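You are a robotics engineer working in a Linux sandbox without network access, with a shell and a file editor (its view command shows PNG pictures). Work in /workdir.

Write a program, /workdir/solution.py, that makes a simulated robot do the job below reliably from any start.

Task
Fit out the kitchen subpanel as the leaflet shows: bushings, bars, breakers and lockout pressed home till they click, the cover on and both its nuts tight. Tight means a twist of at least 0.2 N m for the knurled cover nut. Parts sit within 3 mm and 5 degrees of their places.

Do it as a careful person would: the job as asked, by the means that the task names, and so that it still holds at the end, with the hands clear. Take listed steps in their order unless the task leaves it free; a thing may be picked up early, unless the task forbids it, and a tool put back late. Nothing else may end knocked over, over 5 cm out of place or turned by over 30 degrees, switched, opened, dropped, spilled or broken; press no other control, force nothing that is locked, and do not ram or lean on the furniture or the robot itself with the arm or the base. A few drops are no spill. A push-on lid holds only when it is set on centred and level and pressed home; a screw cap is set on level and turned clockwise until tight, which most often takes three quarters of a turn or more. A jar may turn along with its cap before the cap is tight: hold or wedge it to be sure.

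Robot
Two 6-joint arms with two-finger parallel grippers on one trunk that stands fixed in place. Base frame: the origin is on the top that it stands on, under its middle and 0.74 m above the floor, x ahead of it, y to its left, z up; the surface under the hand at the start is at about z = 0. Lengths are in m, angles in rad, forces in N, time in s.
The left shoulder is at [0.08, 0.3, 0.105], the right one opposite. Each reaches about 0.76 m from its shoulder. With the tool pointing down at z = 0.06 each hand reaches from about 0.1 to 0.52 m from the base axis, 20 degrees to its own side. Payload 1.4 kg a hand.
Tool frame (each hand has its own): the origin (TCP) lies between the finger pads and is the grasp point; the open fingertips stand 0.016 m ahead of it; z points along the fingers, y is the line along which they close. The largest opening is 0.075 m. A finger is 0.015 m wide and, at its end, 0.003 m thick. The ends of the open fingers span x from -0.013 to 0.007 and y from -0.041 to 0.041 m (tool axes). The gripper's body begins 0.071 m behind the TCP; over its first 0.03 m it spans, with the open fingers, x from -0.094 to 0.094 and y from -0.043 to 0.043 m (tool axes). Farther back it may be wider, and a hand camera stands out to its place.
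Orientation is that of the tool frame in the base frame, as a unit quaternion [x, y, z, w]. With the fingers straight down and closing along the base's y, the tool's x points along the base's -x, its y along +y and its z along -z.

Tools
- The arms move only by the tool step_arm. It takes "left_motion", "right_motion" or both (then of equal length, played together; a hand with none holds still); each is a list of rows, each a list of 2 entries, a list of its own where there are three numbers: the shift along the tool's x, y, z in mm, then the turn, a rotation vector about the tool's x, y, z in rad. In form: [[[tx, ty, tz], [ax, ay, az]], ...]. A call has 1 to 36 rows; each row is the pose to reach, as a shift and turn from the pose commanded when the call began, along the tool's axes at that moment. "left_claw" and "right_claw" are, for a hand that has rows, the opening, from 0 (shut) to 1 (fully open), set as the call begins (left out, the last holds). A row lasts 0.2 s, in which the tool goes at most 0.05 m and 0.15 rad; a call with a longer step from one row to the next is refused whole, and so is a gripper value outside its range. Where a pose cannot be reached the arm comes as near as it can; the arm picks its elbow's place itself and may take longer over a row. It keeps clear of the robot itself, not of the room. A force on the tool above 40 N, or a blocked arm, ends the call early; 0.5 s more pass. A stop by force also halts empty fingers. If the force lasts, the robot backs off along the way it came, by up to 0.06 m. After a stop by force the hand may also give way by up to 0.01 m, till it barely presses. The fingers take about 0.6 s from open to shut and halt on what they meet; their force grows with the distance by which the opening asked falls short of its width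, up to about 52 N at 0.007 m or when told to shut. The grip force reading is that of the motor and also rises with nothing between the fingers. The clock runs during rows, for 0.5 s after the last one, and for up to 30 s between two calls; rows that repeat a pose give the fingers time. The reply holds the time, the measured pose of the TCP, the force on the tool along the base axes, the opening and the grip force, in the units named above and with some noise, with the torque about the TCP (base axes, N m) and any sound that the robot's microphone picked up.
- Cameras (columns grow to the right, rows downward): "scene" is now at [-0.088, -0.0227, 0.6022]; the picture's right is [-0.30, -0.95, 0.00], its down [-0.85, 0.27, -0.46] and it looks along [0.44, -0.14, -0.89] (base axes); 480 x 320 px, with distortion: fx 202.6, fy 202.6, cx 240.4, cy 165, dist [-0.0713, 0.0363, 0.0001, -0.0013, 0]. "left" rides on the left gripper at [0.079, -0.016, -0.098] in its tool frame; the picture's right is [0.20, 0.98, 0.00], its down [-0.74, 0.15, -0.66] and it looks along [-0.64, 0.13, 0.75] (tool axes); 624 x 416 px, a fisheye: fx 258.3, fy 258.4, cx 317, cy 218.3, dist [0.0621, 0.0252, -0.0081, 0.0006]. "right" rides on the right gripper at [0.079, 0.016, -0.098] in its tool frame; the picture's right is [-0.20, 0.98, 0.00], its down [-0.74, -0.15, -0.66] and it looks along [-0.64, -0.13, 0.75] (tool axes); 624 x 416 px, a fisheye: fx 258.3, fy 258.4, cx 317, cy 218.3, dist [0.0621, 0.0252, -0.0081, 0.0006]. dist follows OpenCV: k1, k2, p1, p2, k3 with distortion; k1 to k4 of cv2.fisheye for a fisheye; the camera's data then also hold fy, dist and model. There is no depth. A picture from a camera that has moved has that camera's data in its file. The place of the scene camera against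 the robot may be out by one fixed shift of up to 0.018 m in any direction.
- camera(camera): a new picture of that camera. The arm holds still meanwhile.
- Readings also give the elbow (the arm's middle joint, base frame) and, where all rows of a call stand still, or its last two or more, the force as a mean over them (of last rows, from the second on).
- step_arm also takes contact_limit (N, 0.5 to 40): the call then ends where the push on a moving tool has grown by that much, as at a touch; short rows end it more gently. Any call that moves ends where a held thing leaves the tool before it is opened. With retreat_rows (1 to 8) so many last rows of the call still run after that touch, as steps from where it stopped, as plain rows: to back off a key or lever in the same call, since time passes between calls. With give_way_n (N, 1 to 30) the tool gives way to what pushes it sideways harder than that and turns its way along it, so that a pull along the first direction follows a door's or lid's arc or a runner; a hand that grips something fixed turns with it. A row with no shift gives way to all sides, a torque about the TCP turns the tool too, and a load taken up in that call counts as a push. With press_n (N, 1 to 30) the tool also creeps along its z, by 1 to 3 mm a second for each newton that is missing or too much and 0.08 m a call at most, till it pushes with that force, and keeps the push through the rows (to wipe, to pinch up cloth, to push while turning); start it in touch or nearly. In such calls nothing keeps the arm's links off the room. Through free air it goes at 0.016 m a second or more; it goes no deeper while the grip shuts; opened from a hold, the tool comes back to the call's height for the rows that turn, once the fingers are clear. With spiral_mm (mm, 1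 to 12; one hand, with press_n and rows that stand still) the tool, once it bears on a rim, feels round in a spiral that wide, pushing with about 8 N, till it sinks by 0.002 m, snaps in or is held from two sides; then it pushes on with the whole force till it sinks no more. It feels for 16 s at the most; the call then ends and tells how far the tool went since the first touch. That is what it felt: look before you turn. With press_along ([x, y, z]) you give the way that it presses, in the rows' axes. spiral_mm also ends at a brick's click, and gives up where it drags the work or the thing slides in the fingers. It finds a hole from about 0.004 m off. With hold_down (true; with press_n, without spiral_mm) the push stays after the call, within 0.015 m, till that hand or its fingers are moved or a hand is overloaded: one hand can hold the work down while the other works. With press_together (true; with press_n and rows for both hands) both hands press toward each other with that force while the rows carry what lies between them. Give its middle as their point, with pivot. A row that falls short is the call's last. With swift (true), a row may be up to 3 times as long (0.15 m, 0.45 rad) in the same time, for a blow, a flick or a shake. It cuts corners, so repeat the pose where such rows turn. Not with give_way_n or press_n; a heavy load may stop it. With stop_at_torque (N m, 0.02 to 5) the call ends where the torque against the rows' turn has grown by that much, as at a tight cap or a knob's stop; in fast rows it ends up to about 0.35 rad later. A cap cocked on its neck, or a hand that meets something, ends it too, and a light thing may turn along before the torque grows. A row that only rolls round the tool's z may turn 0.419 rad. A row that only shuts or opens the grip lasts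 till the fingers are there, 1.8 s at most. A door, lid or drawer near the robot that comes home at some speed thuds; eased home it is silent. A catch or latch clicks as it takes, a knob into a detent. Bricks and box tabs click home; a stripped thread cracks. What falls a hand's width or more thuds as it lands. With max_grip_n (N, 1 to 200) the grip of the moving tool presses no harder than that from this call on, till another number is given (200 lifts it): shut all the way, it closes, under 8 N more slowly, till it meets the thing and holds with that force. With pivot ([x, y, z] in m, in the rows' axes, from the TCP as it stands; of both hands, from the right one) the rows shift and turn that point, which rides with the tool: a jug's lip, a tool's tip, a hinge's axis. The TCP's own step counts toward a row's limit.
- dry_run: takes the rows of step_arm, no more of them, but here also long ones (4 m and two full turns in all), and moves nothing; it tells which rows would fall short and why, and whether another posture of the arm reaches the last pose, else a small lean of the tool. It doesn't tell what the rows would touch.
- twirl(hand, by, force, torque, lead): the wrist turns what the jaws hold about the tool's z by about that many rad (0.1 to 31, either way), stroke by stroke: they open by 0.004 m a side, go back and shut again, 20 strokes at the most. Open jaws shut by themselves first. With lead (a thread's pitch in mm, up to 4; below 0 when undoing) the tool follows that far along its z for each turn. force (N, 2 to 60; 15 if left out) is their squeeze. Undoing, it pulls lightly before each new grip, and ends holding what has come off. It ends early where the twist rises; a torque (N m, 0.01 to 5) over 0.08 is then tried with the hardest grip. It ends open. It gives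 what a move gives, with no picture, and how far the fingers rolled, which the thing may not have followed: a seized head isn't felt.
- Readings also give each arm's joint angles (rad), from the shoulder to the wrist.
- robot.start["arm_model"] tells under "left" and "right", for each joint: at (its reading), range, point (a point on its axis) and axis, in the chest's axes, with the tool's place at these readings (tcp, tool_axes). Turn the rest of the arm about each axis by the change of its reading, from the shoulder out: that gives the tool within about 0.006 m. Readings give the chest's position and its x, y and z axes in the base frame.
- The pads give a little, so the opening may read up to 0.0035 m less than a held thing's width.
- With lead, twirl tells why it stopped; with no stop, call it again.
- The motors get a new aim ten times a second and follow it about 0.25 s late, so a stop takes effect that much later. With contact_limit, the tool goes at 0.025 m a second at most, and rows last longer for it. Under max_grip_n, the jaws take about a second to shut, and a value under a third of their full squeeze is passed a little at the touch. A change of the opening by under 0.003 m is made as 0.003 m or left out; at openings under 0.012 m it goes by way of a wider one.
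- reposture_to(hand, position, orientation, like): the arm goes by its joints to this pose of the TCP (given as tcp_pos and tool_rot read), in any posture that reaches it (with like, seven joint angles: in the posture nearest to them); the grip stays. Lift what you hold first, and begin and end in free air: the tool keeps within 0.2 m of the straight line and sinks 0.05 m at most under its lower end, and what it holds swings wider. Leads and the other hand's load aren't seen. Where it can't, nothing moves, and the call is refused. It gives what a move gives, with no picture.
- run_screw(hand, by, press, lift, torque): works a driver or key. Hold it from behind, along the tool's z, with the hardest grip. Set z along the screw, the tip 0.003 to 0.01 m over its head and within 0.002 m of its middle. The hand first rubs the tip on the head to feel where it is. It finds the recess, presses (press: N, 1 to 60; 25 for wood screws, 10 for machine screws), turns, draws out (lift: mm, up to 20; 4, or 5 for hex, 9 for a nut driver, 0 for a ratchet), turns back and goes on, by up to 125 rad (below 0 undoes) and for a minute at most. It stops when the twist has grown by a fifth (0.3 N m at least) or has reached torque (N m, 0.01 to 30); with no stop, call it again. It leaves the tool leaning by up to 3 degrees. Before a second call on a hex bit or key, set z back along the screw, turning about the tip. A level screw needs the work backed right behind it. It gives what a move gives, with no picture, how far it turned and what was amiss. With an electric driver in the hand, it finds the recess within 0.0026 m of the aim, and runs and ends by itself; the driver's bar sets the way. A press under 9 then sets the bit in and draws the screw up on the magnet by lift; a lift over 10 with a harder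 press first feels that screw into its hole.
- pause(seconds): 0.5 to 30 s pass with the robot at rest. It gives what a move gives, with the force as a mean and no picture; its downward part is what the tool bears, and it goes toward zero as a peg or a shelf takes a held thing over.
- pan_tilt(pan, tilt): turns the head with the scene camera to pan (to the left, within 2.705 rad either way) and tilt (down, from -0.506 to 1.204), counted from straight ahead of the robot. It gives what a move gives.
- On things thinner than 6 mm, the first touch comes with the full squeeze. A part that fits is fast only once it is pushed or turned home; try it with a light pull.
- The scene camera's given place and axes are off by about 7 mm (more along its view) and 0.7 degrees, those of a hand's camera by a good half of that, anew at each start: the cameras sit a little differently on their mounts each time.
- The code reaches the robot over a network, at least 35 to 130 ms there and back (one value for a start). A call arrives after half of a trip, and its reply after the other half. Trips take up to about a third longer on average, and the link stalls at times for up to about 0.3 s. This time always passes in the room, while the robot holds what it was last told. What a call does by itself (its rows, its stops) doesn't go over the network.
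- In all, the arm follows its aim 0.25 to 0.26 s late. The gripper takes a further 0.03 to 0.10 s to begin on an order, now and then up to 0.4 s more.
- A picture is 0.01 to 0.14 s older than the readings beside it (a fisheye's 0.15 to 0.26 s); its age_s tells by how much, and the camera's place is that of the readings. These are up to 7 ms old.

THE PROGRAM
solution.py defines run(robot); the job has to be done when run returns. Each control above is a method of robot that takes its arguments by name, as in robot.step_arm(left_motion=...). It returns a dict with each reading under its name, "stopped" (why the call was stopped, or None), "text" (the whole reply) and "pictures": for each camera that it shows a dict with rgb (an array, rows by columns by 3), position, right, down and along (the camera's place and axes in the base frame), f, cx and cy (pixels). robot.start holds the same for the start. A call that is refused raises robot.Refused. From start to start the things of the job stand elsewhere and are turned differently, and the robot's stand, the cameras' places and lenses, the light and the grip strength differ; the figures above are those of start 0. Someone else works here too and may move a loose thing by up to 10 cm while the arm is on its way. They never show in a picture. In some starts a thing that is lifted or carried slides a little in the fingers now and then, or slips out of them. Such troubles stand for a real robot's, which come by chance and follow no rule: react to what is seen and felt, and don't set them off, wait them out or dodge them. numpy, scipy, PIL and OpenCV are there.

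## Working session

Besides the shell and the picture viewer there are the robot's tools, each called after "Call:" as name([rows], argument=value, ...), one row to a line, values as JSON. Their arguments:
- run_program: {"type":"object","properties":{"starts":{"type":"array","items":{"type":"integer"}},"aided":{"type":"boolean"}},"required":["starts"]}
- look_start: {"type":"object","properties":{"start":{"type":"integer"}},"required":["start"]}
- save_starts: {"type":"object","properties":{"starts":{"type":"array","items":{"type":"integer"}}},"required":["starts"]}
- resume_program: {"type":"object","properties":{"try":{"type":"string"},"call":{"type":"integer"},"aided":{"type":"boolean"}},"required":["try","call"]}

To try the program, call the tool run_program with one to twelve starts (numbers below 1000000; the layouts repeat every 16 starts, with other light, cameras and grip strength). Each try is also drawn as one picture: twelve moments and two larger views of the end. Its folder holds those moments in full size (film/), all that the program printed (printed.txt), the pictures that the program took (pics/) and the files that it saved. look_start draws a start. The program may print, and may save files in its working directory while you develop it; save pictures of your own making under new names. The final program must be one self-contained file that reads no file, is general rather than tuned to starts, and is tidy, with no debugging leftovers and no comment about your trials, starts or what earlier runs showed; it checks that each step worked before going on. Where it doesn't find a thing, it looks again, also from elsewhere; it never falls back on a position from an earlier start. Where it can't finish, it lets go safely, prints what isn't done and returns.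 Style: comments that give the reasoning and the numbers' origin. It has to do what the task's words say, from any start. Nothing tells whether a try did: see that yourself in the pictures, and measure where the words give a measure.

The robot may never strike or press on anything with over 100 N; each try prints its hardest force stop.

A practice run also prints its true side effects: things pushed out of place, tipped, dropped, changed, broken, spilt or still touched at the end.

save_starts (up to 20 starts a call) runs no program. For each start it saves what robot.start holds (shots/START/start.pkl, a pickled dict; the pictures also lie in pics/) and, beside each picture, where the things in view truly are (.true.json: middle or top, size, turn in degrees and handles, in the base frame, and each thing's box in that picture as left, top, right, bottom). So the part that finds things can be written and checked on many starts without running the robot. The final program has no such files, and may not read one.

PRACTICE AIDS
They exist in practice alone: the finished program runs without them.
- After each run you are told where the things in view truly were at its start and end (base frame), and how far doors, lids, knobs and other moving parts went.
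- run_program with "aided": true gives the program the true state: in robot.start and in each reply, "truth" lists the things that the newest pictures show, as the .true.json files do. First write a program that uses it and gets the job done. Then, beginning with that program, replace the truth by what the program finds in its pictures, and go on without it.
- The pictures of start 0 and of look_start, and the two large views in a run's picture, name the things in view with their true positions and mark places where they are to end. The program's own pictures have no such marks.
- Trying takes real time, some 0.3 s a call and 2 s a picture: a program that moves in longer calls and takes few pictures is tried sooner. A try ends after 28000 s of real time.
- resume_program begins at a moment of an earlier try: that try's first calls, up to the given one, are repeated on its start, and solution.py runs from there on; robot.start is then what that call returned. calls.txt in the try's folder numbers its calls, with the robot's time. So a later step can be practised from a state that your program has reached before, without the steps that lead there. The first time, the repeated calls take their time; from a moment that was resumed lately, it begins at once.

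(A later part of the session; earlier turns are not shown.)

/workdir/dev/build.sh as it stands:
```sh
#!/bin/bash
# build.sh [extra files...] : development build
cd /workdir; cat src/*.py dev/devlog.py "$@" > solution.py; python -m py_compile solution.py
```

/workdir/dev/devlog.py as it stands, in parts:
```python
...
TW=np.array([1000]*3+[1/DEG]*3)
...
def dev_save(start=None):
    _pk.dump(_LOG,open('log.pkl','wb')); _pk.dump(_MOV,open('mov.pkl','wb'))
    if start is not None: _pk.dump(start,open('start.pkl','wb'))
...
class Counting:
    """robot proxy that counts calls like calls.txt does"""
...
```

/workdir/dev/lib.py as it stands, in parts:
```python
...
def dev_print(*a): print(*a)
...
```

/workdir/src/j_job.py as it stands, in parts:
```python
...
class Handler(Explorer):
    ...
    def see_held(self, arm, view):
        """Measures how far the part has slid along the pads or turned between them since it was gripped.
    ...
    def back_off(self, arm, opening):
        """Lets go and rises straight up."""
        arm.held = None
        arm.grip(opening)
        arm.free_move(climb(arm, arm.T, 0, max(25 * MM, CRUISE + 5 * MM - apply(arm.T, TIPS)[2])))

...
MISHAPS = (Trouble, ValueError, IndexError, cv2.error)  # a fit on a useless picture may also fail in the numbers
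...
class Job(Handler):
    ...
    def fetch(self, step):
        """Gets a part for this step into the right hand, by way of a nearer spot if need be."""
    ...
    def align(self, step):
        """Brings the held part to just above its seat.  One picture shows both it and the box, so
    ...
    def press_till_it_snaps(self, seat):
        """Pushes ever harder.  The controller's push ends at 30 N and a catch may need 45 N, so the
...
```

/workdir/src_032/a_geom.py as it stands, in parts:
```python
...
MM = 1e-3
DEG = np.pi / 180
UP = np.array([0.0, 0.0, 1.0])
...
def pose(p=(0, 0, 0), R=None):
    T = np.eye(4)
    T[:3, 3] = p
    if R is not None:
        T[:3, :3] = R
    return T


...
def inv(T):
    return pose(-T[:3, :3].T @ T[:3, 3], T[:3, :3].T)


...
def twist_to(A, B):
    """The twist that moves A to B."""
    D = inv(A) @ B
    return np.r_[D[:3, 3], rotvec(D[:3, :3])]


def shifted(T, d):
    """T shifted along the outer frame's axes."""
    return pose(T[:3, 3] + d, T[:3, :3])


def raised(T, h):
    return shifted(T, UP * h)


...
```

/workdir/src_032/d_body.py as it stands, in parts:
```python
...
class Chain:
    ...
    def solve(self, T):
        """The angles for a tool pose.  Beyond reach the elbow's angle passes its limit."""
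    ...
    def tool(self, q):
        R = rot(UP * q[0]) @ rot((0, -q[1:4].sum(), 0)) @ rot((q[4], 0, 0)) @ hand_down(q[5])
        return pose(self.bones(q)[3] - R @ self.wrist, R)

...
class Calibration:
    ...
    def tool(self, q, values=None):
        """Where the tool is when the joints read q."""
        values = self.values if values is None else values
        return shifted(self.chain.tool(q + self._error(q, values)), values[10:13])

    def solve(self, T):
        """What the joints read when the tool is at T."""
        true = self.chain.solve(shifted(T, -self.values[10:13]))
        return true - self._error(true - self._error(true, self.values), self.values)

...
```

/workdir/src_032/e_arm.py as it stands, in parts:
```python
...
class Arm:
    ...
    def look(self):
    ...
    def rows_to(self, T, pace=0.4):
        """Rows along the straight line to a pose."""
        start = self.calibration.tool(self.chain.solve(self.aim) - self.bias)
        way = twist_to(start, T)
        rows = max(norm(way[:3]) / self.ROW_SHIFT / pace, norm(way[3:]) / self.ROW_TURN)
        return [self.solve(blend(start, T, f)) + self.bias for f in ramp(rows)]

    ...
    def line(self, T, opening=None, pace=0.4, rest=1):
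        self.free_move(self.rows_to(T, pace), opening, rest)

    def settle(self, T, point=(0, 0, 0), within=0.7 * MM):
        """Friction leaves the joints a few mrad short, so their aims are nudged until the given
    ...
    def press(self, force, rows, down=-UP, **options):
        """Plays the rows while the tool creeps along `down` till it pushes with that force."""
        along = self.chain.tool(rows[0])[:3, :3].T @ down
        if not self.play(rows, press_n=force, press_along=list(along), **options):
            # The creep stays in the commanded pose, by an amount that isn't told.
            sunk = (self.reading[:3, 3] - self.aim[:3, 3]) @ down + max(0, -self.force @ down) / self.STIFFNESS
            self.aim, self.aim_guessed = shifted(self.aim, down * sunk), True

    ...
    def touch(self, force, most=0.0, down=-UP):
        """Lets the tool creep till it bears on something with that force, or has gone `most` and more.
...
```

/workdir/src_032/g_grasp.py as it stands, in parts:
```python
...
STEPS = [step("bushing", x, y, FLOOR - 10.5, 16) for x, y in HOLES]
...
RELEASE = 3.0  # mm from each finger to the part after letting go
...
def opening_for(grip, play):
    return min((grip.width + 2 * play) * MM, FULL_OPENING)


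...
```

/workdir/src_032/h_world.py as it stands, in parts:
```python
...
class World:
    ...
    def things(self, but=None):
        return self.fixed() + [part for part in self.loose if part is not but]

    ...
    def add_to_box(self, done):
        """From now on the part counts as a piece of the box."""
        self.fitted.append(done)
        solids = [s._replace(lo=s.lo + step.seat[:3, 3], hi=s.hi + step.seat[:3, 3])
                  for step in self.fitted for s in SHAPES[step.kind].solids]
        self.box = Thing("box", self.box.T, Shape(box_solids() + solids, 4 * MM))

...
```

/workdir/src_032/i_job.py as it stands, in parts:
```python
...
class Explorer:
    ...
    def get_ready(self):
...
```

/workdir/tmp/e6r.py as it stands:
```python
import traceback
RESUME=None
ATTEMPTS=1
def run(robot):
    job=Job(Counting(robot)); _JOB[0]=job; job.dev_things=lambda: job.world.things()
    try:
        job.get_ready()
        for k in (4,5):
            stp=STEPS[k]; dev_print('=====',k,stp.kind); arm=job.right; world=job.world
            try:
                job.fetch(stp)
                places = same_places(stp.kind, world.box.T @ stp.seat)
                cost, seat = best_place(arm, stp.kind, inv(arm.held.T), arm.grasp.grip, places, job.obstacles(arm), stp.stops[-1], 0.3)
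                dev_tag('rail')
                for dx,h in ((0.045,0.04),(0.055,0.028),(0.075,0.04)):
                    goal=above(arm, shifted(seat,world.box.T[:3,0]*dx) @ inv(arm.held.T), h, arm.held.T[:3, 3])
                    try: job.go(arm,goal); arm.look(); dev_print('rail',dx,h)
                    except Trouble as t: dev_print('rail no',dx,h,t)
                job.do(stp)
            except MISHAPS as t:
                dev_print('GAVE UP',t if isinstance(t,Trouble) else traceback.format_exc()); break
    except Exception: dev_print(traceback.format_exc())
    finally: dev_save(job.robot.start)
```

```bash
cd /workdir; grep -n "=====" runs/037_start241/dev.txt; awk '/===== 5/{f=1} f' runs/037_start241/dev.txt | grep -v "^.*    see\|note" | cut -c1-170 | sed -n 14,70p; cat dev/mv.py; cat dev/devlog.py
```

```text
35:[77s p15 m18] ===== 4 neutral
57:[130s p23 m50] ===== 5 ground
[200s p30 m83]   at grasp [ 0.1  0.6 -0.2] [ 0.5 -0.3 -0.9]
[201s p30 m84]   gripped 9.0 10.4 [0.6 0.1 0.2] [2.3 2.7 0. ]
[201s p31 m84]     hold 0.74 83 [ 0.1 -0.3  0.2 -0.  -0.3  0.2]
[209s p32 m86] rail 0.045 0.04
[210s p33 m87] rail 0.055 0.028
[212s p34 m88] rail 0.075 0.04
[216s p35 m89]     held 683 0.64 [ 0.  -0.1  0.4] 0.65 [ 0.1 -0.1  0.4] 9.0
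[216s p35 m89]     box 0.76 586 [-0.6 -0.5 -0.4  0.5 -0.3  0.1]
[216s p35 m89]   align ground 14 [-0.4 -0.6  3.2  0.8 -0.3 -0. ]
[219s p35 m93]   ckpt 128 aligned
[223s p36 m96]     held 682 0.45 [0.2 0.1 1.3] 0.56 [0.4 1.5 4.7] 9.0
[223s p36 m96]     SLID 2.1 [0.4 1.5 4.7]
[223s p36 m96]     box 0.71 554 [-0.4 -0.2  0.1  0.3 -0.2  0.1]
[223s p36 m96]   by box [-0.8  2.2  2.7  4.7  0.4  1. ]
[223s p36 m96]   lowered (0, 0) [-1.   1.9  3.3  4.8  0.3  0.9] [-1.7 -1.4  2.3]
[233s p38 m105]     held 679 0.55 [ 0.4 -0.4  2.6] 0.52 [-0.3  0.   0.4] 9.0
[233s p38 m105]     SLID 1.9 [ 0.4 -0.4  2.6]
[233s p38 m105]     box 0.71 634 [-0.2 -1.   0.2  0.2 -0.2  0.1]
[233s p38 m105]   by box [-0.  -2.9  5.1 -2.5  0.3  0.6]
[233s p38 m105]   lowered (0.0, 2.5) [-0.4 -2.5  6.  -2.3  0.2  0.5] [-3.   0.5  1.2]
[241s p40 m111]     held 668 0.56 [ 0.9 -1.6  4.4] 0.58 [ 1.2 -1.7  5.7] 9.0
[241s p40 m111]     SLID 2.8 [ 0.9 -1.6  4.4]
[241s p40 m111]     box 0.72 557 [-0.4 -0.4  0.1  0.4 -0.1  0.1]
[241s p40 m111]   by box [-0.5  1.8  5.4  2.3  0.1 -0.1]
[241s p40 m111]   lowered (0.0, 0.0) [-0.8  1.7  6.1  2.4 -0.1 -0.1] [2.3 1.  5.2]
[247s p42 m117]     held 666 0.54 [ 0.7 -1.7  2.2] 0.52 [ 0.3 -0.9  1.3] 9.0
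[247s p42 m117]     SLID 2.4 [ 0.7 -1.7  2.2]
[247s p42 m117]     box 0.71 581 [-0.2 -0.4  0.   0.3 -0.2  0.1]
[247s p42 m117]   by box [-0.5 -2.7  6.5 -2.4  0.3  0.1]
[247s p42 m117]   lowered (0.0, 2.5) [-1.  -2.7  7.2 -2.2  0.2  0.2] [ 0.2 -0.5  1.4]
[255s p44 m124]     held 669 0.55 [ 1.5 -2.7  3.6] 0.52 [ 1.2 -1.9  3.8] 9.0
[255s p44 m124]     SLID 2.5 [ 1.5 -2.7  3.6]
[255s p44 m124]     box 0.71 555 [-0.6 -0.4  0.2  0.3 -0.2  0. ]
[255s p44 m124]   by box [-0.3  2.7  6.7  2.2  0.5 -0.1]
[255s p44 m124]   lowered (0.0, 0.0) [-0.3  2.5  7.4  2.4  0.4 -0.2] [4.  1.1 4.8]
[261s p46 m129]     held 669 0.54 [ 1.3 -2.5  2.3] 0.54 [ 0.3 -0.8  0.7] 9.0
[261s p46 m129]     SLID 2.2 [ 1.3 -2.5  2.3]
[261s p46 m129]     box 0.71 581 [-0.7 -0.6  0.4  0.3 -0.   0. ]
[261s p46 m129]   by box [-0.  -2.7  7.3 -1.7  0.5 -0.1]
[261s p46 m129]   lowered (0.0, 2.5) [ 0.  -2.7  8.3 -1.5  0.2 -0.2] [2.7 1.4 3. ]
[269s p48 m137]     held 665 0.57 [ 1.3 -3.1  5.9] 0.61 [-0.3 -1.7  2.4] 9.0
[269s p48 m137]     SLID 3.4 [ 1.3 -3.1  5.9]
[269s p48 m137]     box 0.77 603 [ 0.1 -1.4  0.1 -0.  -0.1  0. ]
[269s p48 m137]   by box [1.  7.5 8.4 3.1 0.3 0.3]
[269s p48 m137]   lowered (0.0, -7.0) [0.3 8.1 9.5 3.6 0.1 0.2] [1.6 1.3 2.8]
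[277s p50 m145]     held 662 0.62 [ 1.4 -3.3  7.2] 0.61 [ 0.6 -2.5  5.5] 9.0
[277s p50 m145]     SLID 4.0 [ 1.4 -3.3  7.2]
[277s p50 m145]     box 0.75 602 [-0.1 -1.1  0.2 -0.  -0.1  0. ]
[277s p50 m145]   by box [0.  2.5 6.8 0.3 0.4 0.3]
[277s p50 m145]   lowered (0.0, -4.5) [-0.5  2.9  7.9  0.8  0.1  0.2] [-0.9  0.8  3.3]
[285s p52 m153]     held 657 0.59 [ 1.6 -3.8  7.9] 0.56 [ 1.1 -2.5  8.2] 9.0
[285s p52 m153]     SLID 4.4 [ 1.6 -3.8  7.9]
[285s p52 m153]     box 0.75 601 [-0.1 -1.3  0.2  0.1 -0.1 -0.1]
[285s p52 m153]   by box [ 0.   2.7  7.2  0.1 -0.1  0.1]
[285s p52 m153]   lowered (1.8, -3.5) [-0.5  3.3  8.2  0.4 -0.4 -0. ] [-2.1  0.6  3.2]
[293s p54 m161]     held 660 0.60 [ 1.5 -3.8  6.2] 0.59 [ 0.6 -2.5  4.8] 9.0
[293s p54 m161]     SLID 3.8 [ 1.5 -3.8  6.2]
from lib import *
mov=pickle.load(open(f'/workdir/runs/{sys.argv[1]}/mov.pkl','rb'))
for i in range(int(sys.argv[2]),int(sys.argv[3])):
    m=mov[i]; s=m['side']; r=m['rep']
    print(i+1,m['tag'],s,f"{r['time']:.0f}",(m['T'][:3,3]*1000).round(1),'q',m['q'].round(2),'lag',((m['aim'][:3,3]-r[s+'_tcp_pos'])*1000).round(1),'F',r[s+'_force'],'w',round(r[s+'_width']*1000,1),{k.replace(s+'_',''):(round(v,2) if isinstance(v,float) else v) for k,v in m['args'].items() if k!='press_along'},(r['stopped'] or '')[30:70])
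import pickle as _pk, time as _time, os as _os
np.set_printoptions(suppress=True,linewidth=190,precision=3)
TW=np.array([1000]*3+[1/DEG]*3)
_LOG=[];_MOV=[];_N=[0];_TAG=['']; _JOB=[None]
def dev_tag(t): _TAG[0]=t
def dev_picture(arm,pic,view):
    j=_JOB[0]
    _LOG.append(dict(name=_TAG[0],pic=pic,side=arm.side,q=arm.q.copy(),w=arm.opening,cal=arm.calibration.values.copy(),place=view.place.copy(),T=arm.T,time=arm.reply.get('time'),held=arm.held and (arm.held.kind,arm.held.T.copy()),
        things=[(t.kind,t.T.copy()) for t in j.dev_things()] if j else []))
def dev_move(arm,args):
    r=arm.reply
    extra=[l for l in r['text'].split('\n') if l and not any(l.startswith(x) for x in ('left_','right_','time','chest','head','left joints allow','right joints allow'))]
    _MOV.append(dict(tag=_TAG[0],side=arm.side,aim=arm.aim.copy(),q=arm.q.copy(),T=arm.T,bias=arm.bias.copy(),args={k:(len(v) if 'motion' in k else v) for k,v in args.items()},rep={k:v for k,v in r.items() if k not in('pictures','text')},extra=extra))
    extra=[l for l in extra if 'stops so far' not in l]
    if extra or r['stopped'] and 'contact_limit' not in args: dev_print('  note',arm.side,r['stopped'],extra)
def dev_print(*a):
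    with open('dev.txt','a') as f: print(f"[{_MOV[-1]['rep']['time'] if _MOV else 0:.0f}s p{len(_LOG)} m{len(_MOV)}]",*a,file=f)
def dev_save(start=None):
    _pk.dump(_LOG,open('log.pkl','wb')); _pk.dump(_MOV,open('mov.pkl','wb'))
    if start is not None: _pk.dump(start,open('start.pkl','wb'))
def dev_candidate(*a): pass
class Counting:
    """robot proxy that counts calls like calls.txt does"""
    def __init__(self,robot,start=None,n=0): self._r=robot; self.start=start or robot.start; self.Refused=robot.Refused; self.n=n; self.truth=None
    def __getattr__(self,name):
        f=getattr(self._r,name)
        def call(**k):
            self.n+=1; r=f(**k)
            if r.get('truth') is not None: self.truth=r['truth']
            return r
        return call
def dev_state(job):
    def arm(a): return dict(values=a.calibration.values,sightings=a.calibration.sightings,fingers=a.calibration.fingers,aim=a.aim,bias=a.bias,reply={k:v for k,v in a.reply.items() if k!='pictures'},
        held=a.held and (a.held.kind,a.held.T),grasp=a.grasp and (tuple(a.grasp.grip),)+tuple(a.grasp[1:]),as_gripped=a.as_gripped,guessed=a.aim_guessed)
    w=job.world
    return dict(arms={a.side:arm(a) for a in job.arms},box=w.box.T,leaflet=w.leaflet.T,fitted=[k for k,s in enumerate(STEPS) if any(s is d for d in w.fitted)],loose=[(p.kind,p.T,p.facing,p.unsure) for p in w.loose],last_seen=job.last_seen,upset=w.upset,out=job.out.side)
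def dev_checkpoint(name=''):
    job=_JOB[0]; dev_print('  ckpt',job.robot.n,name); _pk.dump(dev_state(job),open(f'ckpt_{job.robot.n}.pkl','wb'))
def dev_restore(robot,run,call):
    d=f'/workdir/runs/{run}/'; s=_pk.load(open(d+f'ckpt_{call}.pkl','rb'))
    job=Job(Counting(robot,_pk.load(open(d+'start.pkl','rb')),call)); _JOB[0]=job; job.dev_things=lambda: job.world.things()
    for a in job.arms:
        e=s['arms'][a.side]; c=a.calibration; c.values,c.sightings,c.fingers=e['values'],e['sightings'],e['fingers']
        a.take({**e['reply'],'text':''}); a.aim,a.bias,a.as_gripped,a.aim_guessed=e['aim'],e['bias'],e['as_gripped'],e['guessed']
        a.held=e['held'] and Thing(*e['held']); a.grasp=e['grasp'] and Grasp(Grip(*e['grasp'][0]),*e['grasp'][1:])
    w=job.world; w.box=Thing('box',s['box']); w.leaflet=Thing('leaflet',s['leaflet'])
    for k in s['fitted']: w.add_to_box(STEPS[k])
    for k,T,f,*u in s['loose']:
        t=Thing(k,T); t.facing=f; t.unsure=any(u); w.loose.append(t)
    job.last_seen=s.get('last_seen',job.last_seen)
    w.upset=s.get('upset',False)
    job.out=job.right if s['out']=='right' else job.left
    return job
def dev_truth(word):
    t=_JOB[0].robot.truth
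    t=t.get('things',t) if isinstance(t,dict) else t or []
    return [{k:v for k,v in e.items() if k not in('box','name','size')} for e in t if word in e.get('name','')]
def dev_trouble(t):
    import traceback
    dev_print('TROUBLE',t if isinstance(t,Trouble) else ' | '.join(l.strip() for l in traceback.format_exc().split('\n')[-8:] if '^^' not in l))
```

```bash
cd /workdir; cat dev/exp.sh dev/res.sh dev/ed.py; cp -r src src_036; cat src/f_route.py | sed -n 1,60p
```

```text
#!/bin/bash
# exp.sh eNN [run call] : experiment build
cd /workdir; if [ -n "$2" ]; then sed "s/^RESUME=None/RESUME=('$2',$3)/" dev/$1.py > tmp/e6r.py; else cp dev/$1.py tmp/e6r.py; fi; dev/build.sh tmp/e6r.py
#!/bin/bash
# res.sh [run call] : development build, resuming from a checkpoint if given
cd /workdir; if [ -n "$1" ]; then sed "s/^RESUME=None/RESUME=('$1',$2)/" dev/e6.py > tmp/e6r.py; else cp dev/e6.py tmp/e6r.py; fi; dev/build.sh tmp/e6r.py
def sub(f,a,b,n=1):
    f='/workdir/src/'+f; s=open(f).read(); assert s.count(a)>=1,(f,a); assert n==0 or s.count(a)==n,(f,a,s.count(a)); open(f,'w').write(s.replace(a,b))
def between(f,a,b,new):
    f='/workdir/src/'+f; s=open(f).read(); assert s.count(a)==1,(f,a,s.count(a)); i=s.index(a); j=s.index(b,i+1) if b else len(s); open(f,'w').write(s[:i]+new+s[j:])


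# ----------------------------------------------------------------------------
# Ways through the air.
# ----------------------------------------------------------------------------

SLACK = 0.06         # planned postures keep this far from the joints' limits, for calibration to use up
CRUISE = 90 * MM     # above the studs and every loose part, wherever someone may have put it
MARGIN = 10 * MM     # kept from everything on the way
WIDE = 45 * MM       # an opening that lets the camera see between the fingers
TIPS = UP * TIP      # between the fingertips, in tool axes


def lowest(spheres):
    return (spheres[:, 2] - spheres[:, 3]).min()


def lifted(arm, q, hand, height):
    """Joint angles with all of the hand above `height`: straight up while the wrist allows it,
    then by the shoulder, which lets the tool lean outward."""
    for _ in range(80):
        missing = height - lowest(placed(arm.calibration.tool(q), hand))
        if missing < 0.5 * MM:
            break
        up = arm.solve(raised(arm.calibration.tool(q), min(missing, 0.01)))
        q = up if arm.chain.slack(up) > min(2 * SLACK, arm.chain.slack(q)) else q + (0, 0.02, 0, 0, 0, 0)
    return q


def tucked(arm, q):
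    """The hand drawn in toward the arm's base, with the same swing and roll."""
    out = np.array([math.cos(q[0]), math.sin(q[0])])
    inward = arm.chain.solve(pose(np.r_[arm.chain.base[:2] + 0.2 * out, 0.16], hand_down(q[0])))
    return np.r_[q[0], inward[1:5], q[5]]


def room(arm, q, hand, things, enough=0.03):
    """How far the arm stays from the things, the bench and itself."""
    spheres = arm.spheres(q, hand)
    return min(clearance(spheres, things, enough), lowest(spheres), arm.own_room(q, WIDE) + MARGIN / 2)


def route(arm, goal, things, hand=None):
    """Waypoints to the joint angles `goal`, as low and direct as is clear, or None."""
    hand, start = arm.hand(held=arm.held) if hand is None else hand, arm.q
    ends = [(arm.calibration.tool(q)[:3, 3], room(arm, q, hand, things) - 1.5 * MM) for q in (start, goal)]

    def clear(a, b, margin):
        travel = np.abs(b - a) @ (0.5, 0.5, 0.4, 0.25, 0.2, 0.13)  # each joint's longest lever
        for q in np.linspace(a, b, 2 + int(travel / 0.015)):
            here = arm.calibration.tool(q)[:3, 3]  # near an end that is itself tight, less room will do
            needed = min([margin] + [least + 0.1 * norm(here - end) for end, least in ends])
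            if arm.chain.slack(q) < min(0.01, arm.chain.slack(start)) or room(arm, q, hand, things, needed + MM) < needed:
                return False
        return True

    def ways(a, b):
        if norm((ends[0][0] - ends[1][0])[:2]) < 0.03:
            yield [start, start, goal]
        for height in CRUISE + np.array([0, 0.025, 0.06, 0.11]):
```

```bash
cd /workdir; cat > dev/e16.py <<'E'
import traceback
RESUME=None
ATTEMPTS=1
def try_slide(job,stp,seat,err,force,length):
    arm,down,stop=job.right,-seat[:3,2],stp.stops[-1]
    place=seat@pose((0,err*MM,0))
    T=raised(place@inv(arm.held.T),stop); arm.line(T,rest=0); arm.settle(T,arm.held.T[:3,3],0.5*MM)
    def state(tag):
        job.see_held(arm,arm.look()); off=twist_to(seat,arm.T@arm.held.T)
        dev_print('  XX',tag,(off*TW).round(1),arm.force); return off
    dev_print('XX ---- err',err,'force',force,'len',length)
    arm.touch(10,stop+4*MM,down); off=state('touch')
    for k in range(4):
        if arm.snapped or off[2]<4.5*MM and abs(off[3])<1.5*DEG: dev_print('XX IN after',k); break
        way=-np.sign(off[3])*seat[:3,1]*length*MM
        start=arm.calibration.tool(arm.chain.solve(arm.aim)-arm.bias)
        arm.press(force,arm.rows_to(shifted(start,way),0.04)+arm.rows_to(shifted(start,way),0.04)[-1:]*2,down)
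        state('slid')
        arm.touch(10,6*MM,down); off=state('again')
    else: dev_print('XX FAILED')
    return off
def run(robot):
    job=Job(Counting(robot)); _JOB[0]=job; job.dev_things=lambda: job.world.things()
    rng=np.random.default_rng(int(abs(robot.start['left_tcp_pos'][0]*1e5+robot.start['right_tcp_pos'][1]*1e6))%1000)
    try:
        job.get_ready()
        for k in (4,5):
            stp=STEPS[k]; dev_print('=====',k,stp.kind); arm=job.right; world=job.world
            try:
                job.fetch(stp); arm.snapped=False
                for rep in range(2):
                    seat=job.align(stp)
                    off=try_slide(job,stp,seat,float(rng.choice([2,4,8]))*rng.choice([-1,1]),float(rng.choice([2,4])),8)
                    if arm.snapped: break
                    if rep==0: arm.line(raised(arm.T,16*MM-off[2]))
                job.press_till_it_snaps(seat); dev_print('XX snapped',arm.snapped)
                arm.touch(3); job.back_off(arm,opening_for(arm.grasp.grip,RELEASE))
                world.add_to_box(stp)
            except MISHAPS as t:
                dev_print('GAVE UP',t if isinstance(t,Trouble) else traceback.format_exc()); break
    except Exception: dev_print(traceback.format_exc())
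    finally: dev_save(job.robot.start)
E
dev/exp.sh e16
```

```text
(no output)
```

Call:
run_program(starts=[237,241,238,240])

```text
start 237: the program ran to its end; ended at 396 s after 253 calls; force stops 0; side effects: none; picture: runs/038_start237/film.png
truly, at the start (base frame, m): subpanel cover middle [0.268, 0.164, 0.015], turned -99.0 degrees; cable bushing middle [0.196, -0.365, 0.011], turned -93.0 degrees; cable bushing middle [0.198, -0.465, 0.011], turned -55.0 degrees; cable bushing middle [0.178, -0.518, 0.011], turned -90.0 degrees; cable bushing middle [0.196, -0.596, 0.011], turned -124.0 degrees; white neutral bar middle [0.549, 0.016, 0.011], turned -68.0 degrees; green ground bar middle [0.52, 0.129, 0.011], turned -95.0 degrees; wide main breaker middle [0.435, -0.398, 0.034], turned -72.0 degrees; yellow topped breaker middle [0.332, -0.543, 0.034], turned -77.0 degrees; blue topped breaker middle [0.31, -0.38, 0.034], turned -86.0 degrees; white topped breaker middle [0.549, -0.561, 0.034], turned -89.0 degrees; yellow topped breaker middle [0.422, -0.482, 0.034], turned -106.0 degrees; yellow topped breaker middle [0.413, -0.613, 0.034], turned -83.0 degrees; blue topped breaker middle [0.318, -0.474, 0.034], turned -100.0 degrees; knurled cover nut middle [0.428, 0.12, 0.007], turned -56.0 degrees; knurled cover nut middle [0.62, 0.009, 0.007], turned -82.0 degrees
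truly, at the end (base frame, m): subpanel cover middle [0.268, 0.164, 0.015], turned -99.0 degrees; cable bushing middle [0.196, -0.365, 0.011], turned -93.0 degrees; cable bushing middle [0.196, -0.596, 0.011], turned -124.0 degrees; white neutral bar middle [0.3, -0.148, 0.031], turned -90.0 degrees; green ground bar middle [0.3, -0.252, 0.031], turned -89.0 degrees; wide main breaker middle [0.435, -0.398, 0.034], turned -72.0 degrees; yellow topped breaker middle [0.332, -0.543, 0.034], turned -77.0 degrees; blue topped breaker middle [0.31, -0.38, 0.034], turned -86.0 degrees; white topped breaker middle [0.549, -0.561, 0.034], turned -89.0 degrees; yellow topped breaker middle [0.422, -0.482, 0.034], turned -106.0 degrees; blue topped breaker middle [0.318, -0.474, 0.034], turned -100.0 degrees; knurled cover nut middle [0.428, 0.12, 0.007], turned -56.0 degrees; knurled cover nut middle [0.62, 0.009, 0.007], turned -82.0 degrees; leaflet middle [0.625, -0.27, 0.133], turned -97.0 degrees

start 241: the program ran to its end; ended at 86 s after 37 calls; force stops 0; side effects: none; picture: runs/038_start241/film.png
truly, at the start (base frame, m): subpanel cover middle [0.309, 0.168, 0.015], turned -99.0 degrees; cable bushing middle [0.132, -0.349, 0.011], turned -78.0 degrees; cable bushing middle [0.258, -0.471, 0.011], turned -60.0 degrees; cable bushing middle [0.174, -0.457, 0.011], turned -54.0 degrees; cable bushing middle [0.147, -0.527, 0.011], turned -93.0 degrees; white neutral bar middle [0.551, 0.0, 0.011], turned -91.0 degrees; green ground bar middle [0.516, 0.121, 0.011], turned -68.0 degrees; wide main breaker middle [0.429, -0.396, 0.034], turned -102.0 degrees; yellow topped breaker middle [0.31, -0.532, 0.034], turned -92.0 degrees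; blue topped breaker middle [0.32, -0.402, 0.034], turned -79.0 degrees; white topped breaker middle [0.428, -0.597, 0.034], turned -86.0 degrees; yellow topped breaker middle [0.437, -0.485, 0.034], turned -92.0 degrees; yellow topped breaker middle [0.331, -0.624, 0.034], turned -77.0 degrees; blue topped breaker middle [0.344, -0.474, 0.034], turned -97.0 degrees; knurled cover nut middle [0.591, 0.021, 0.007], turned -58.0 degrees; knurled cover nut middle [0.58, 0.113, 0.007], turned -110.0 degrees
truly, at the end (base frame, m): subpanel cover middle [0.309, 0.168, 0.015], turned -99.0 degrees; cable bushing middle [0.132, -0.349, 0.011], turned -78.0 degrees; cable bushing middle [0.258, -0.471, 0.011], turned -60.0 degrees; cable bushing middle [0.174, -0.457, 0.011], turned -54.0 degrees; cable bushing middle [0.147, -0.527, 0.011], turned -93.0 degrees; white neutral bar middle [0.495, 0.002, 0.011], turned -95.0 degrees; green ground bar middle [0.516, 0.121, 0.011], turned -68.0 degrees; wide main breaker middle [0.429, -0.396, 0.034], turned -102.0 degrees; yellow topped breaker middle [0.31, -0.532, 0.034], turned -92.0 degrees; blue topped breaker middle [0.32, -0.402, 0.034], turned -79.0 degrees; white topped breaker middle [0.428, -0.597, 0.034], turned -86.0 degrees; yellow topped breaker middle [0.437, -0.485, 0.034], turned -92.0 degrees; yellow topped breaker middle [0.331, -0.624, 0.034], turned -77.0 degrees; blue topped breaker middle [0.344, -0.474, 0.034], turned -97.0 degrees; knurled cover nut middle [0.591, 0.021, 0.007], turned -58.0 degrees; knurled cover nut middle [0.58, 0.113, 0.007], turned -110.0 degrees

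start 238: the program ran to its end; ended at 287 s after 183 calls; force stops 0; side effects: none; picture: runs/038_start238/film.png
truly, at the start (base frame, m): subpanel cover middle [0.331, 0.175, 0.015], turned -102.0 degrees; cable bushing middle [0.151, -0.306, 0.011], turned -120.0 degrees; cable bushing middle [0.292, -0.385, 0.011], turned -117.0 degrees; cable bushing middle [0.19, -0.494, 0.011], turned -109.0 degrees; cable bushing middle [0.243, -0.551, 0.011], turned -110.0 degrees; white neutral bar middle [0.486, 0.052, 0.011], turned -91.0 degrees; green ground bar middle [0.539, 0.159, 0.011], turned -125.0 degrees; wide main breaker middle [0.47, -0.326, 0.034], turned -88.0 degrees; yellow topped breaker middle [0.317, -0.531, 0.034], turned -84.0 degrees; blue topped breaker middle [0.378, -0.411, 0.034], turned -104.0 degrees; white topped breaker middle [0.447, -0.598, 0.034], turned -103.0 degrees; yellow topped breaker middle [0.439, -0.496, 0.034], turned -76.0 degrees; yellow topped breaker middle [0.35, -0.606, 0.034], turned -117.0 degrees; blue topped breaker middle [0.341, -0.465, 0.034], turned -96.0 degrees; knurled cover nut middle [0.619, 0.015, 0.007], turned -67.0 degrees; knurled cover nut middle [0.531, 0.04, 0.007], turned -117.0 degrees
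truly, at the end (base frame, m): subpanel cover middle [0.331, 0.175, 0.015], turned -102.0 degrees; cable bushing middle [0.151, -0.306, 0.011], turned -120.0 degrees; cable bushing middle [0.292, -0.385, 0.011], turned -117.0 degrees; cable bushing middle [0.19, -0.494, 0.011], turned -109.0 degrees; cable bushing middle [0.243, -0.551, 0.011], turned -110.0 degrees; white neutral bar middle [0.3, -0.148, 0.031], turned -91.0 degrees; green ground bar middle [0.3, -0.252, 0.031], turned -90.0 degrees; wide main breaker middle [0.47, -0.326, 0.034], turned -88.0 degrees; yellow topped breaker middle [0.317, -0.531, 0.034], turned -84.0 degrees; blue topped breaker middle [0.378, -0.411, 0.034], turned -104.0 degrees; white topped breaker middle [0.447, -0.598, 0.034], turned -103.0 degrees; yellow topped breaker middle [0.439, -0.496, 0.034], turned -76.0 degrees; yellow topped breaker middle [0.35, -0.606, 0.034], turned -117.0 degrees; blue topped breaker middle [0.341, -0.465, 0.034], turned -96.0 degrees; knurled cover nut middle [0.619, 0.015, 0.007], turned -67.0 degrees; knurled cover nut middle [0.531, 0.04, 0.007], turned -117.0 degrees

start 240: the program ran to its end; ended at 353 s after 208 calls; force stops 0; side effects: none; picture: runs/038_start240/film.png
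truly, at the start (base frame, m): subpanel cover middle [0.284, 0.178, 0.015], turned -111.0 degrees; cable bushing middle [0.182, -0.287, 0.011], turned -65.0 degrees; cable bushing middle [0.152, -0.374, 0.011], turned -94.0 degrees; cable bushing middle [0.175, -0.453, 0.011], turned -76.0 degrees; cable bushing middle [0.244, -0.588, 0.011], turned -120.0 degrees; white neutral bar middle [0.464, 0.069, 0.011], turned -77.0 degrees; green ground bar middle [0.568, 0.144, 0.011], turned -119.0 degrees; wide main breaker middle [0.425, -0.367, 0.034], turned -106.0 degrees; yellow topped breaker middle [0.326, -0.487, 0.034], turned -91.0 degrees; blue topped breaker middle [0.315, -0.335, 0.034], turned -105.0 degrees; white topped breaker middle [0.501, -0.511, 0.034], turned -99.0 degrees; yellow topped breaker middle [0.453, -0.45, 0.034], turned -99.0 degrees; yellow topped breaker middle [0.432, -0.569, 0.034], turned -78.0 degrees; blue topped breaker middle [0.314, -0.416, 0.034], turned -86.0 degrees; knurled cover nut middle [0.58, 0.051, 0.007], turned -98.0 degrees; knurled cover nut middle [0.652, 0.069, 0.007], turned -125.0 degrees
truly, at the end (base frame, m): subpanel cover middle [0.284, 0.178, 0.015], turned -111.0 degrees; cable bushing middle [0.182, -0.287, 0.011], turned -65.0 degrees; cable bushing middle [0.152, -0.374, 0.011], turned -94.0 degrees; cable bushing middle [0.175, -0.453, 0.011], turned -76.0 degrees; cable bushing middle [0.244, -0.588, 0.011], turned -120.0 degrees; white neutral bar middle [0.3, -0.104, 0.034], turned 90.0 degrees; green ground bar middle [0.3, -0.202, 0.031], turned 90.0 degrees; wide main breaker middle [0.425, -0.367, 0.034], turned -106.0 degrees; yellow topped breaker middle [0.326, -0.487, 0.034],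 turned -91.0 degrees; blue topped breaker middle [0.315, -0.335, 0.034], turned -105.0 degrees; white topped breaker middle [0.501, -0.511, 0.034], turned -99.0 degrees; yellow topped breaker middle [0.453, -0.45, 0.034], turned -99.0 degrees; yellow topped breaker middle [0.432, -0.569, 0.034], turned -78.0 degrees; blue topped breaker middle [0.314, -0.416, 0.034], turned -86.0 degrees; knurled cover nut middle [0.58, 0.051, 0.007], turned -98.0 degrees; knurled cover nut middle [0.652, 0.069, 0.007], turned -125.0 degrees
```

```bash
cd /workdir; for d in runs/038*; do echo $d; grep -h "XX\|GAVE\|SLID" $d/dev.txt | sed 's/^\[[^]]*\] *//; s/  */ /g' | cut -c1-110; done
```

```text
runs/038_start237
XX ---- err 8.0 force 4.0 len 8
SLID 1.1 [-0.4 0.9 -3.1]
XX touch [-0.9 8.6 4.3 3. -0.5 0.3] [-3.5 -2.1 -0.5]
SLID 1.2 [-0.5 1.1 -3.2]
XX slid [ 0.4 4.1 3.4 3.3 -1.4 -0.1] [0.4 1. 9.6]
SLID 1.2 [-0.5 1. -3.4]
XX again [ 0.5 4.3 3.8 3.6 -1.9 -0.1] [2.4 3.3 2.4]
SLID 1.1 [-1.1 1.7 -3.7]
XX slid [ 0.7 0.5 3.5 4.5 -1.9 -0.2] [1.2 6.1 7.3]
XX again [ 0.2 -0.4 5.4 1.4 -0.4 -0.9] [-2.1 -0.3 1.2]
XX slid [ 0.5 -1.9 5.8 2.7 -0.4 -1. ] [-0.5 5.6 7. ]
XX again [ 0.2 0.4 5.4 3.3 -0.7 -1. ] [-1.6 -0.6 -0.4]
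XX slid [ 0.7 -1.1 5.5 4.8 -0.6 -1.4] [1.3 7.6 7.3]
SLID 1.0 [-0.9 0.8 0.2]
XX again [ 1. 1.5 4.7 5. -1.3 -1.1] [-1.7 -0.1 2.3]
XX FAILED
SLID 1.1 [ 0.2 -0.9 1.3]
XX ---- err -2.0 force 4.0 len 8
SLID 1.6 [-1. 0.8 1.3]
XX touch [ 0.4 1.5 1. 0.6 -0.5 0. ] [-5. 0.1 -1. ]
XX IN after 0
XX snapped True
XX ---- err 8.0 force 4.0 len 8
SLID 1.7 [ 1.1 -1.1 -1. ]
XX touch [-0.3 5.7 5.5 0.8 -0.1 1. ] [-1.9 -1.2 0.9]
SLID 1.6 [ 1.1 -1.2 -0.5]
XX slid [ 0.5 -1.2 5.6 0.5 -0.3 0.1] [2.3 4.6 7. ]
SLID 1.4 [ 1.4 -1.8 1.3]
XX again [ 0.2 -1.7 6. -0.9 -0.1 0.1] [-3.7 0.2 -0.4]
SLID 1.5 [ 1.3 -1.9 0.8]
XX slid [-0.3 1.3 4.5 -1.8 -0.2 0.9] [-0.9 -2.4 5.1]
SLID 1.5 [ 1.5 -2.2 1.4]
XX again [ 0.2 -1.8 5.1 -3.1 -0.3 0.7] [-1.1 -0.2 1.6]
SLID 1.6 [ 1.6 -2.6 1. ]
XX slid [-0.1 1.3 5.6 -4. -0.4 0.9] [-0.6 -4.1 6. ]
SLID 1.6 [ 1.6 -2.7 0.8]
XX again [ 0.1 -0.2 6.3 -4.2 -0.4 1.1] [0.7 0. 5. ]
SLID 1.5 [ 1.6 -2.5 1.2]
XX slid [-0.1 1.2 6.6 -6.2 -0.5 1.3] [-1.3 -4.7 5.2]
SLID 1.6 [ 1.7 -2.6 0.1]
XX again [ 0.1 -0.6 6.7 -5.7 -0.6 1.3] [0.3 0.1 4.1]
XX FAILED
SLID 1.6 [ 1.8 -2.9 0.3]
XX ---- err -2.0 force 4.0 len 8
SLID 1.5 [ 1.4 -2.4 0.5]
XX touch [ 0.7 -1.9 5.6 -0.6 -0.1 0.1] [-0.4 2.1 4.5]
SLID 1.7 [ 1.9 -2.9 1.3]
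XX slid [ 0. -0.3 5.1 -2.5 0.2 0.4] [-0.5 -1. 6.9]
SLID 1.5 [ 1.7 -2.8 0.8]
XX again [ 0.7 -2. 5.7 -2.6 -0.1 0.3] [-2.3 -0.4 1.8]
SLID 1.6 [ 1.6 -2.8 0.5]
XX slid [-0. 1.1 5.3 -3.4 0.2 0.4] [-2.1 -3.2 4.6]
SLID 1.6 [ 1.6 -2.9 0.7]
XX again [ 0.2 -0.5 5.9 -4.1 -0. 0.6] [ 0.6 -0.2 3.5]
SLID 1.6 [ 1.7 -3. 0.7]
XX slid [ 0. 1.2 6.1 -5.7 -0.1 0.8] [-1.2 -4.2 5.3]
SLID 1.5 [ 1.5 -2.6 0.2]
XX again [ 0.1 -0.2 6.7 -5.6 -0.2 1. ] [0.1 0.4 4. ]
SLID 1.5 [ 1.6 -2.7 0.4]
XX slid [-0.1 1.4 7.2 -7.4 -0.3 1.1] [-2.7 -3. 5.6]
SLID 1.5 [ 1.5 -2.4 0.1]
XX again [ 0.2 -0.8 7.9 -7.8 -0.3 0.9] [-0.4 -0.8 2.8]
XX FAILED
XX snapped True
runs/038_start238
XX ---- err -8.0 force 2.0 len 8
SLID 5.4 [ 0.3 -1.6 4.5]
XX touch [-0.5 -8.8 5.6 -3.6 -0.1 -0.1] [3.4 0.5 1.9]
SLID 4.0 [ 0.5 -1.7 3.5]
XX slid [-0.2 0.2 5. -2.3 -0.5 0.8] [ 0.5 -3. 5.5]
SLID 3.8 [ 0.4 -1.5 3.2]
XX again [-0.2 0.7 5.1 -1.8 -0.4 0.6] [-1.1 -3.1 2.3]
SLID 3.8 [ 0.3 -1.5 3. ]
XX slid [-0.6 1.3 5.5 -3.5 -0.4 0.5] [-2.4 -6.3 4.5]
SLID 1.7 [ 0.1 -1. 0.8]
XX again [-0.1 1.6 4.4 -1.5 -0.5 0.3] [-1.3 -2.3 3.4]
SLID 1.6 [ 0.1 -1.1 0.8]
XX slid [-0.3 2.5 5.2 -3. -0.8 0.2] [-2.3 -7.3 3.5]
XX again [-0. 2.2 3.9 -2.5 -0.9 -0.2] [-0.8 -2.4 2.9]
XX slid [-0.2 2.7 5.2 -4. -0.9 -0.3] [-3.2 -5.8 3.4]
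SLID 1.8 [ 0.2 -0.9 -2.4]
XX again [ 0. 2. 4.5 -1.7 -1.1 -0.2] [ 1.2 -1.3 3. ]
XX FAILED
SLID 1.8 [ 0.4 -1.3 -2.3]
XX ---- err -4.0 force 4.0 len 8
SLID 3.0 [-0.2 -1.5 1.2]
XX touch [-1.4 -2.5 4.7 -3.1 0.4 -0.1] [-2.8 -1.4 -0.8]
SLID 2.2 [-0.1 -1.5 0.4]
XX slid [-1. 3.4 4.4 -2.6 0.2 0.1] [-2.4 -5.7 5.3]
SLID 1.2 [ 0.2 -1.8 -0.5]
XX again [-0.7 2.9 4.3 -1.6 0.3 -0.1] [-1.6 -3.5 4.2]
XX slid [-1.5 4.5 3.8 -4.2 -0.3 -0.5] [-1.1 -8.7 6.1]
XX again [-0.6 2.9 3.2 -4.3 -0.4 -0.6] [ 0.1 -2.1 4. ]
XX slid [-1.1 3.9 4. -6. -0.6 -0.8] [-2.5 -6.5 8.9]
SLID 1.0 [ 0.3 -2. -1.7]
XX again [-0.7 2.7 6.1 -4.4 -0.8 -0.6] [ 0.3 -1.9 3.8]
SLID 1.1 [ 0.3 -1.9 -1.8]
XX slid [-1.2 3.5 6.7 -5.7 -0.9 -0.6] [-2.1 -6.9 5.3]
SLID 1.5 [ 0.3 -1.8 -2.4]
XX again [-1.1 3.1 6.8 -5.3 -1. -0.8] [-0.7 -1.4 2.6]
XX FAILED
XX snapped True
XX ---- err -2.0 force 2.0 len 8
XX touch [ 0.7 -0.7 4.2 0.2 -0.2 -0.3] [-0.5 0.7 -1.5]
XX IN after 0
XX snapped True
runs/038_start240
XX ---- err -8.0 force 4.0 len 8
SLID 1.2 [-0.4 0.6 -4.1]
XX touch [ 0.8 -8.8 6.6 -3.7 0.1 -0.2] [-0.8 -3.7 -0.6]
SLID 1.2 [-0.5 0.9 -4.5]
XX slid [-0.1 -5.2 5.3 -5.3 -0.3 -0.3] [-2.2 -1.8 -0.6]
SLID 1.2 [-0.6 1. -4.7]
XX again [ 0.4 -5.1 5. -5.2 -0.4 -0.2] [-1.6 -2. 2.7]
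SLID 1.0 [-0.9 1.8 -4. ]
XX slid [-1.1 1.2 4.4 -4.8 -0.1 -0.3] [1.1 6.9 5.1]
SLID 1.1 [-1. 2. -4.2]
XX again [-1.5 0.8 4.8 -5.2 0.2 -0.3] [-3. -0.7 0.5]
SLID 1.1 [-0.8 1.5 -4.3]
XX slid [-1.6 1.6 5.7 -6.8 0.2 -0.7] [0.7 7.2 6.8]
SLID 1.0 [-0.8 1.4 -4.2]
XX again [-1.5 0.5 6.2 -7. 0.3 -0.7] [-0.7 -1.1 1.2]
SLID 1.0 [-0.8 1.3 -4.3]
XX slid [-1.8 1.6 7.4 -8.3 0.5 -0.7] [-1.2 6.4 4.5]
XX again [-2. 2.4 8.5 -4.5 1.6 -0.6] [-1.6 0.7 1.9]
XX FAILED
SLID 1.0 [-0.5 0.8 -3.4]
SLID 1.2 [-0.7 1. -5. ]
XX ---- err 4.0 force 2.0 len 8
SLID 1.1 [-0.4 0.6 -4.7]
XX touch [-0.1 10.9 6.1 2. 0.4 0.3] [-0.2 0.1 2.3]
SLID 1.1 [-0.2 0.2 -4.7]
XX slid [ 1.2 8.1 6.5 2.8 -0. 0.6] [-2.2 -4.4 4.1]
SLID 1.2 [-0.2 -0.1 -5.1]
XX again [ 0.7 9.2 7.4 2.8 -0. 0.9] [ 0.7 -0.9 1.5]
XX slid [0.7 8.6 7.7 9.1 0.7 1.3] [-0.4 -5.1 2.7]
SLID 1.1 [-0.5 0.9 -4.3]
XX again [0.1 8.8 7. 5.2 0.5 1.4] [-1.7 -1.7 0.2]
SLID 1.3 [-0.6 0.8 -5.9]
XX slid [ 0.7 6.1 6.9 5.2 -0.3 1.9] [-1.7 -4.9 3.3]
SLID 1.5 [-0.8 1.2 -7.1]
XX again [ 0.4 7.2 7.5 4.5 -0.2 2.1] [ 0.1 -0.8 0.6]
SLID 1.5 [-0.8 1.3 -7.5]
XX slid [ 0.5 4.8 7.4 5.2 -0.9 2.7] [-1.6 -3.3 3.3]
SLID 1.7 [-0.9 1.7 -8.5]
XX again [-0.5 6.1 8.1 4.9 -0.6 3.1] [-0.2 -1.8 0.4]
XX FAILED
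XX snapped False
XX ---- err -2.0 force 2.0 len 8
XX touch [ 0. -0.7 3. 0.1 0.1 -0.1] [4. 1.6 3.8]
XX IN after 0
XX snapped True
runs/038_start241
GAVE UP the neutral isn't where it was
```

```bash
cd /workdir/dev; cat mkbars.py; grep -n "def bars" -A14 lib.py; cat t107.py
```

```text
from lib import *
# every picture taken with a bar in the fingers
out=[]
for run in sorted(os.path.basename(os.path.dirname(p)) for p in glob.glob('/workdir/runs/*/log.pkl')):
    try: log,arms,fitted=world_of(run,0)
    except Exception as x: continue
    g=0
    for i,e in enumerate(log):
        if e['held'] and e['held'][0] in BARS:
            if not(log[i-1]['held']): g=i
            v=view_from(arms,e); out.append(dict(run=run,i=i,grip=g,name=e['name'],pic=e['pic'],place=v.place,free=v.free,T=e['T'],held=e['held'],things=e['things'],fitted=[k for p,k in fitted if p<=i],side=e['side']))
pickle.dump(out,open('/workdir/tmp/bars.pkl','wb')); print(len(out),len({(o['run'],o['grip']) for o in out}))
100:def bars():
101-    for e in pickle.load(open('/workdir/tmp/bars.pkl','rb')):
102-        v=View(e['pic'],e['place']); v.free=e['free']
103-        yield e,v,Thing(e['held'][0],e['T']@e['held'][1]),[Thing(k,T,box_shape(e['fitted']) if k=='box' else None) for k,T in e['things']]
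from lib import *
ims=[]; names=[]; half,sc=62,1.7
for e,v,t,others in bars():
    if e['name']!='rail' or t.kind!=sys.argv[1]: continue
    s=np.sign((v.place[:3,3]-t.middle)@t.T[:3,1]); u=v.pixel(apply(t.T,(0,s*0.035,0.008))[None])[0]
    im=cv2.getRectSubPix(v.rgb[...,::-1].copy(),(2*half-20,2*half),(float(u[0]),float(u[1]))); im=cv2.resize(im,None,fx=sc,fy=sc,interpolation=cv2.INTER_CUBIC); im=np.clip((np.maximum(im,0)/255.)**0.9*300,0,255).astype(np.uint8)
    for p in v.pixel(apply(t.T,[(x*MM,s*0.04,0) for x in (-9,9)])): cv2.circle(im,tuple(((p-u+(half-10,half))*sc-0.5).round().astype(int)),1,(0,255,255),-1)
    ims.append(im[::-1,::-1]); names.append('%s/%d'%(e['run'][-3:],e['i']))
tile(ims,9,names=names)
```

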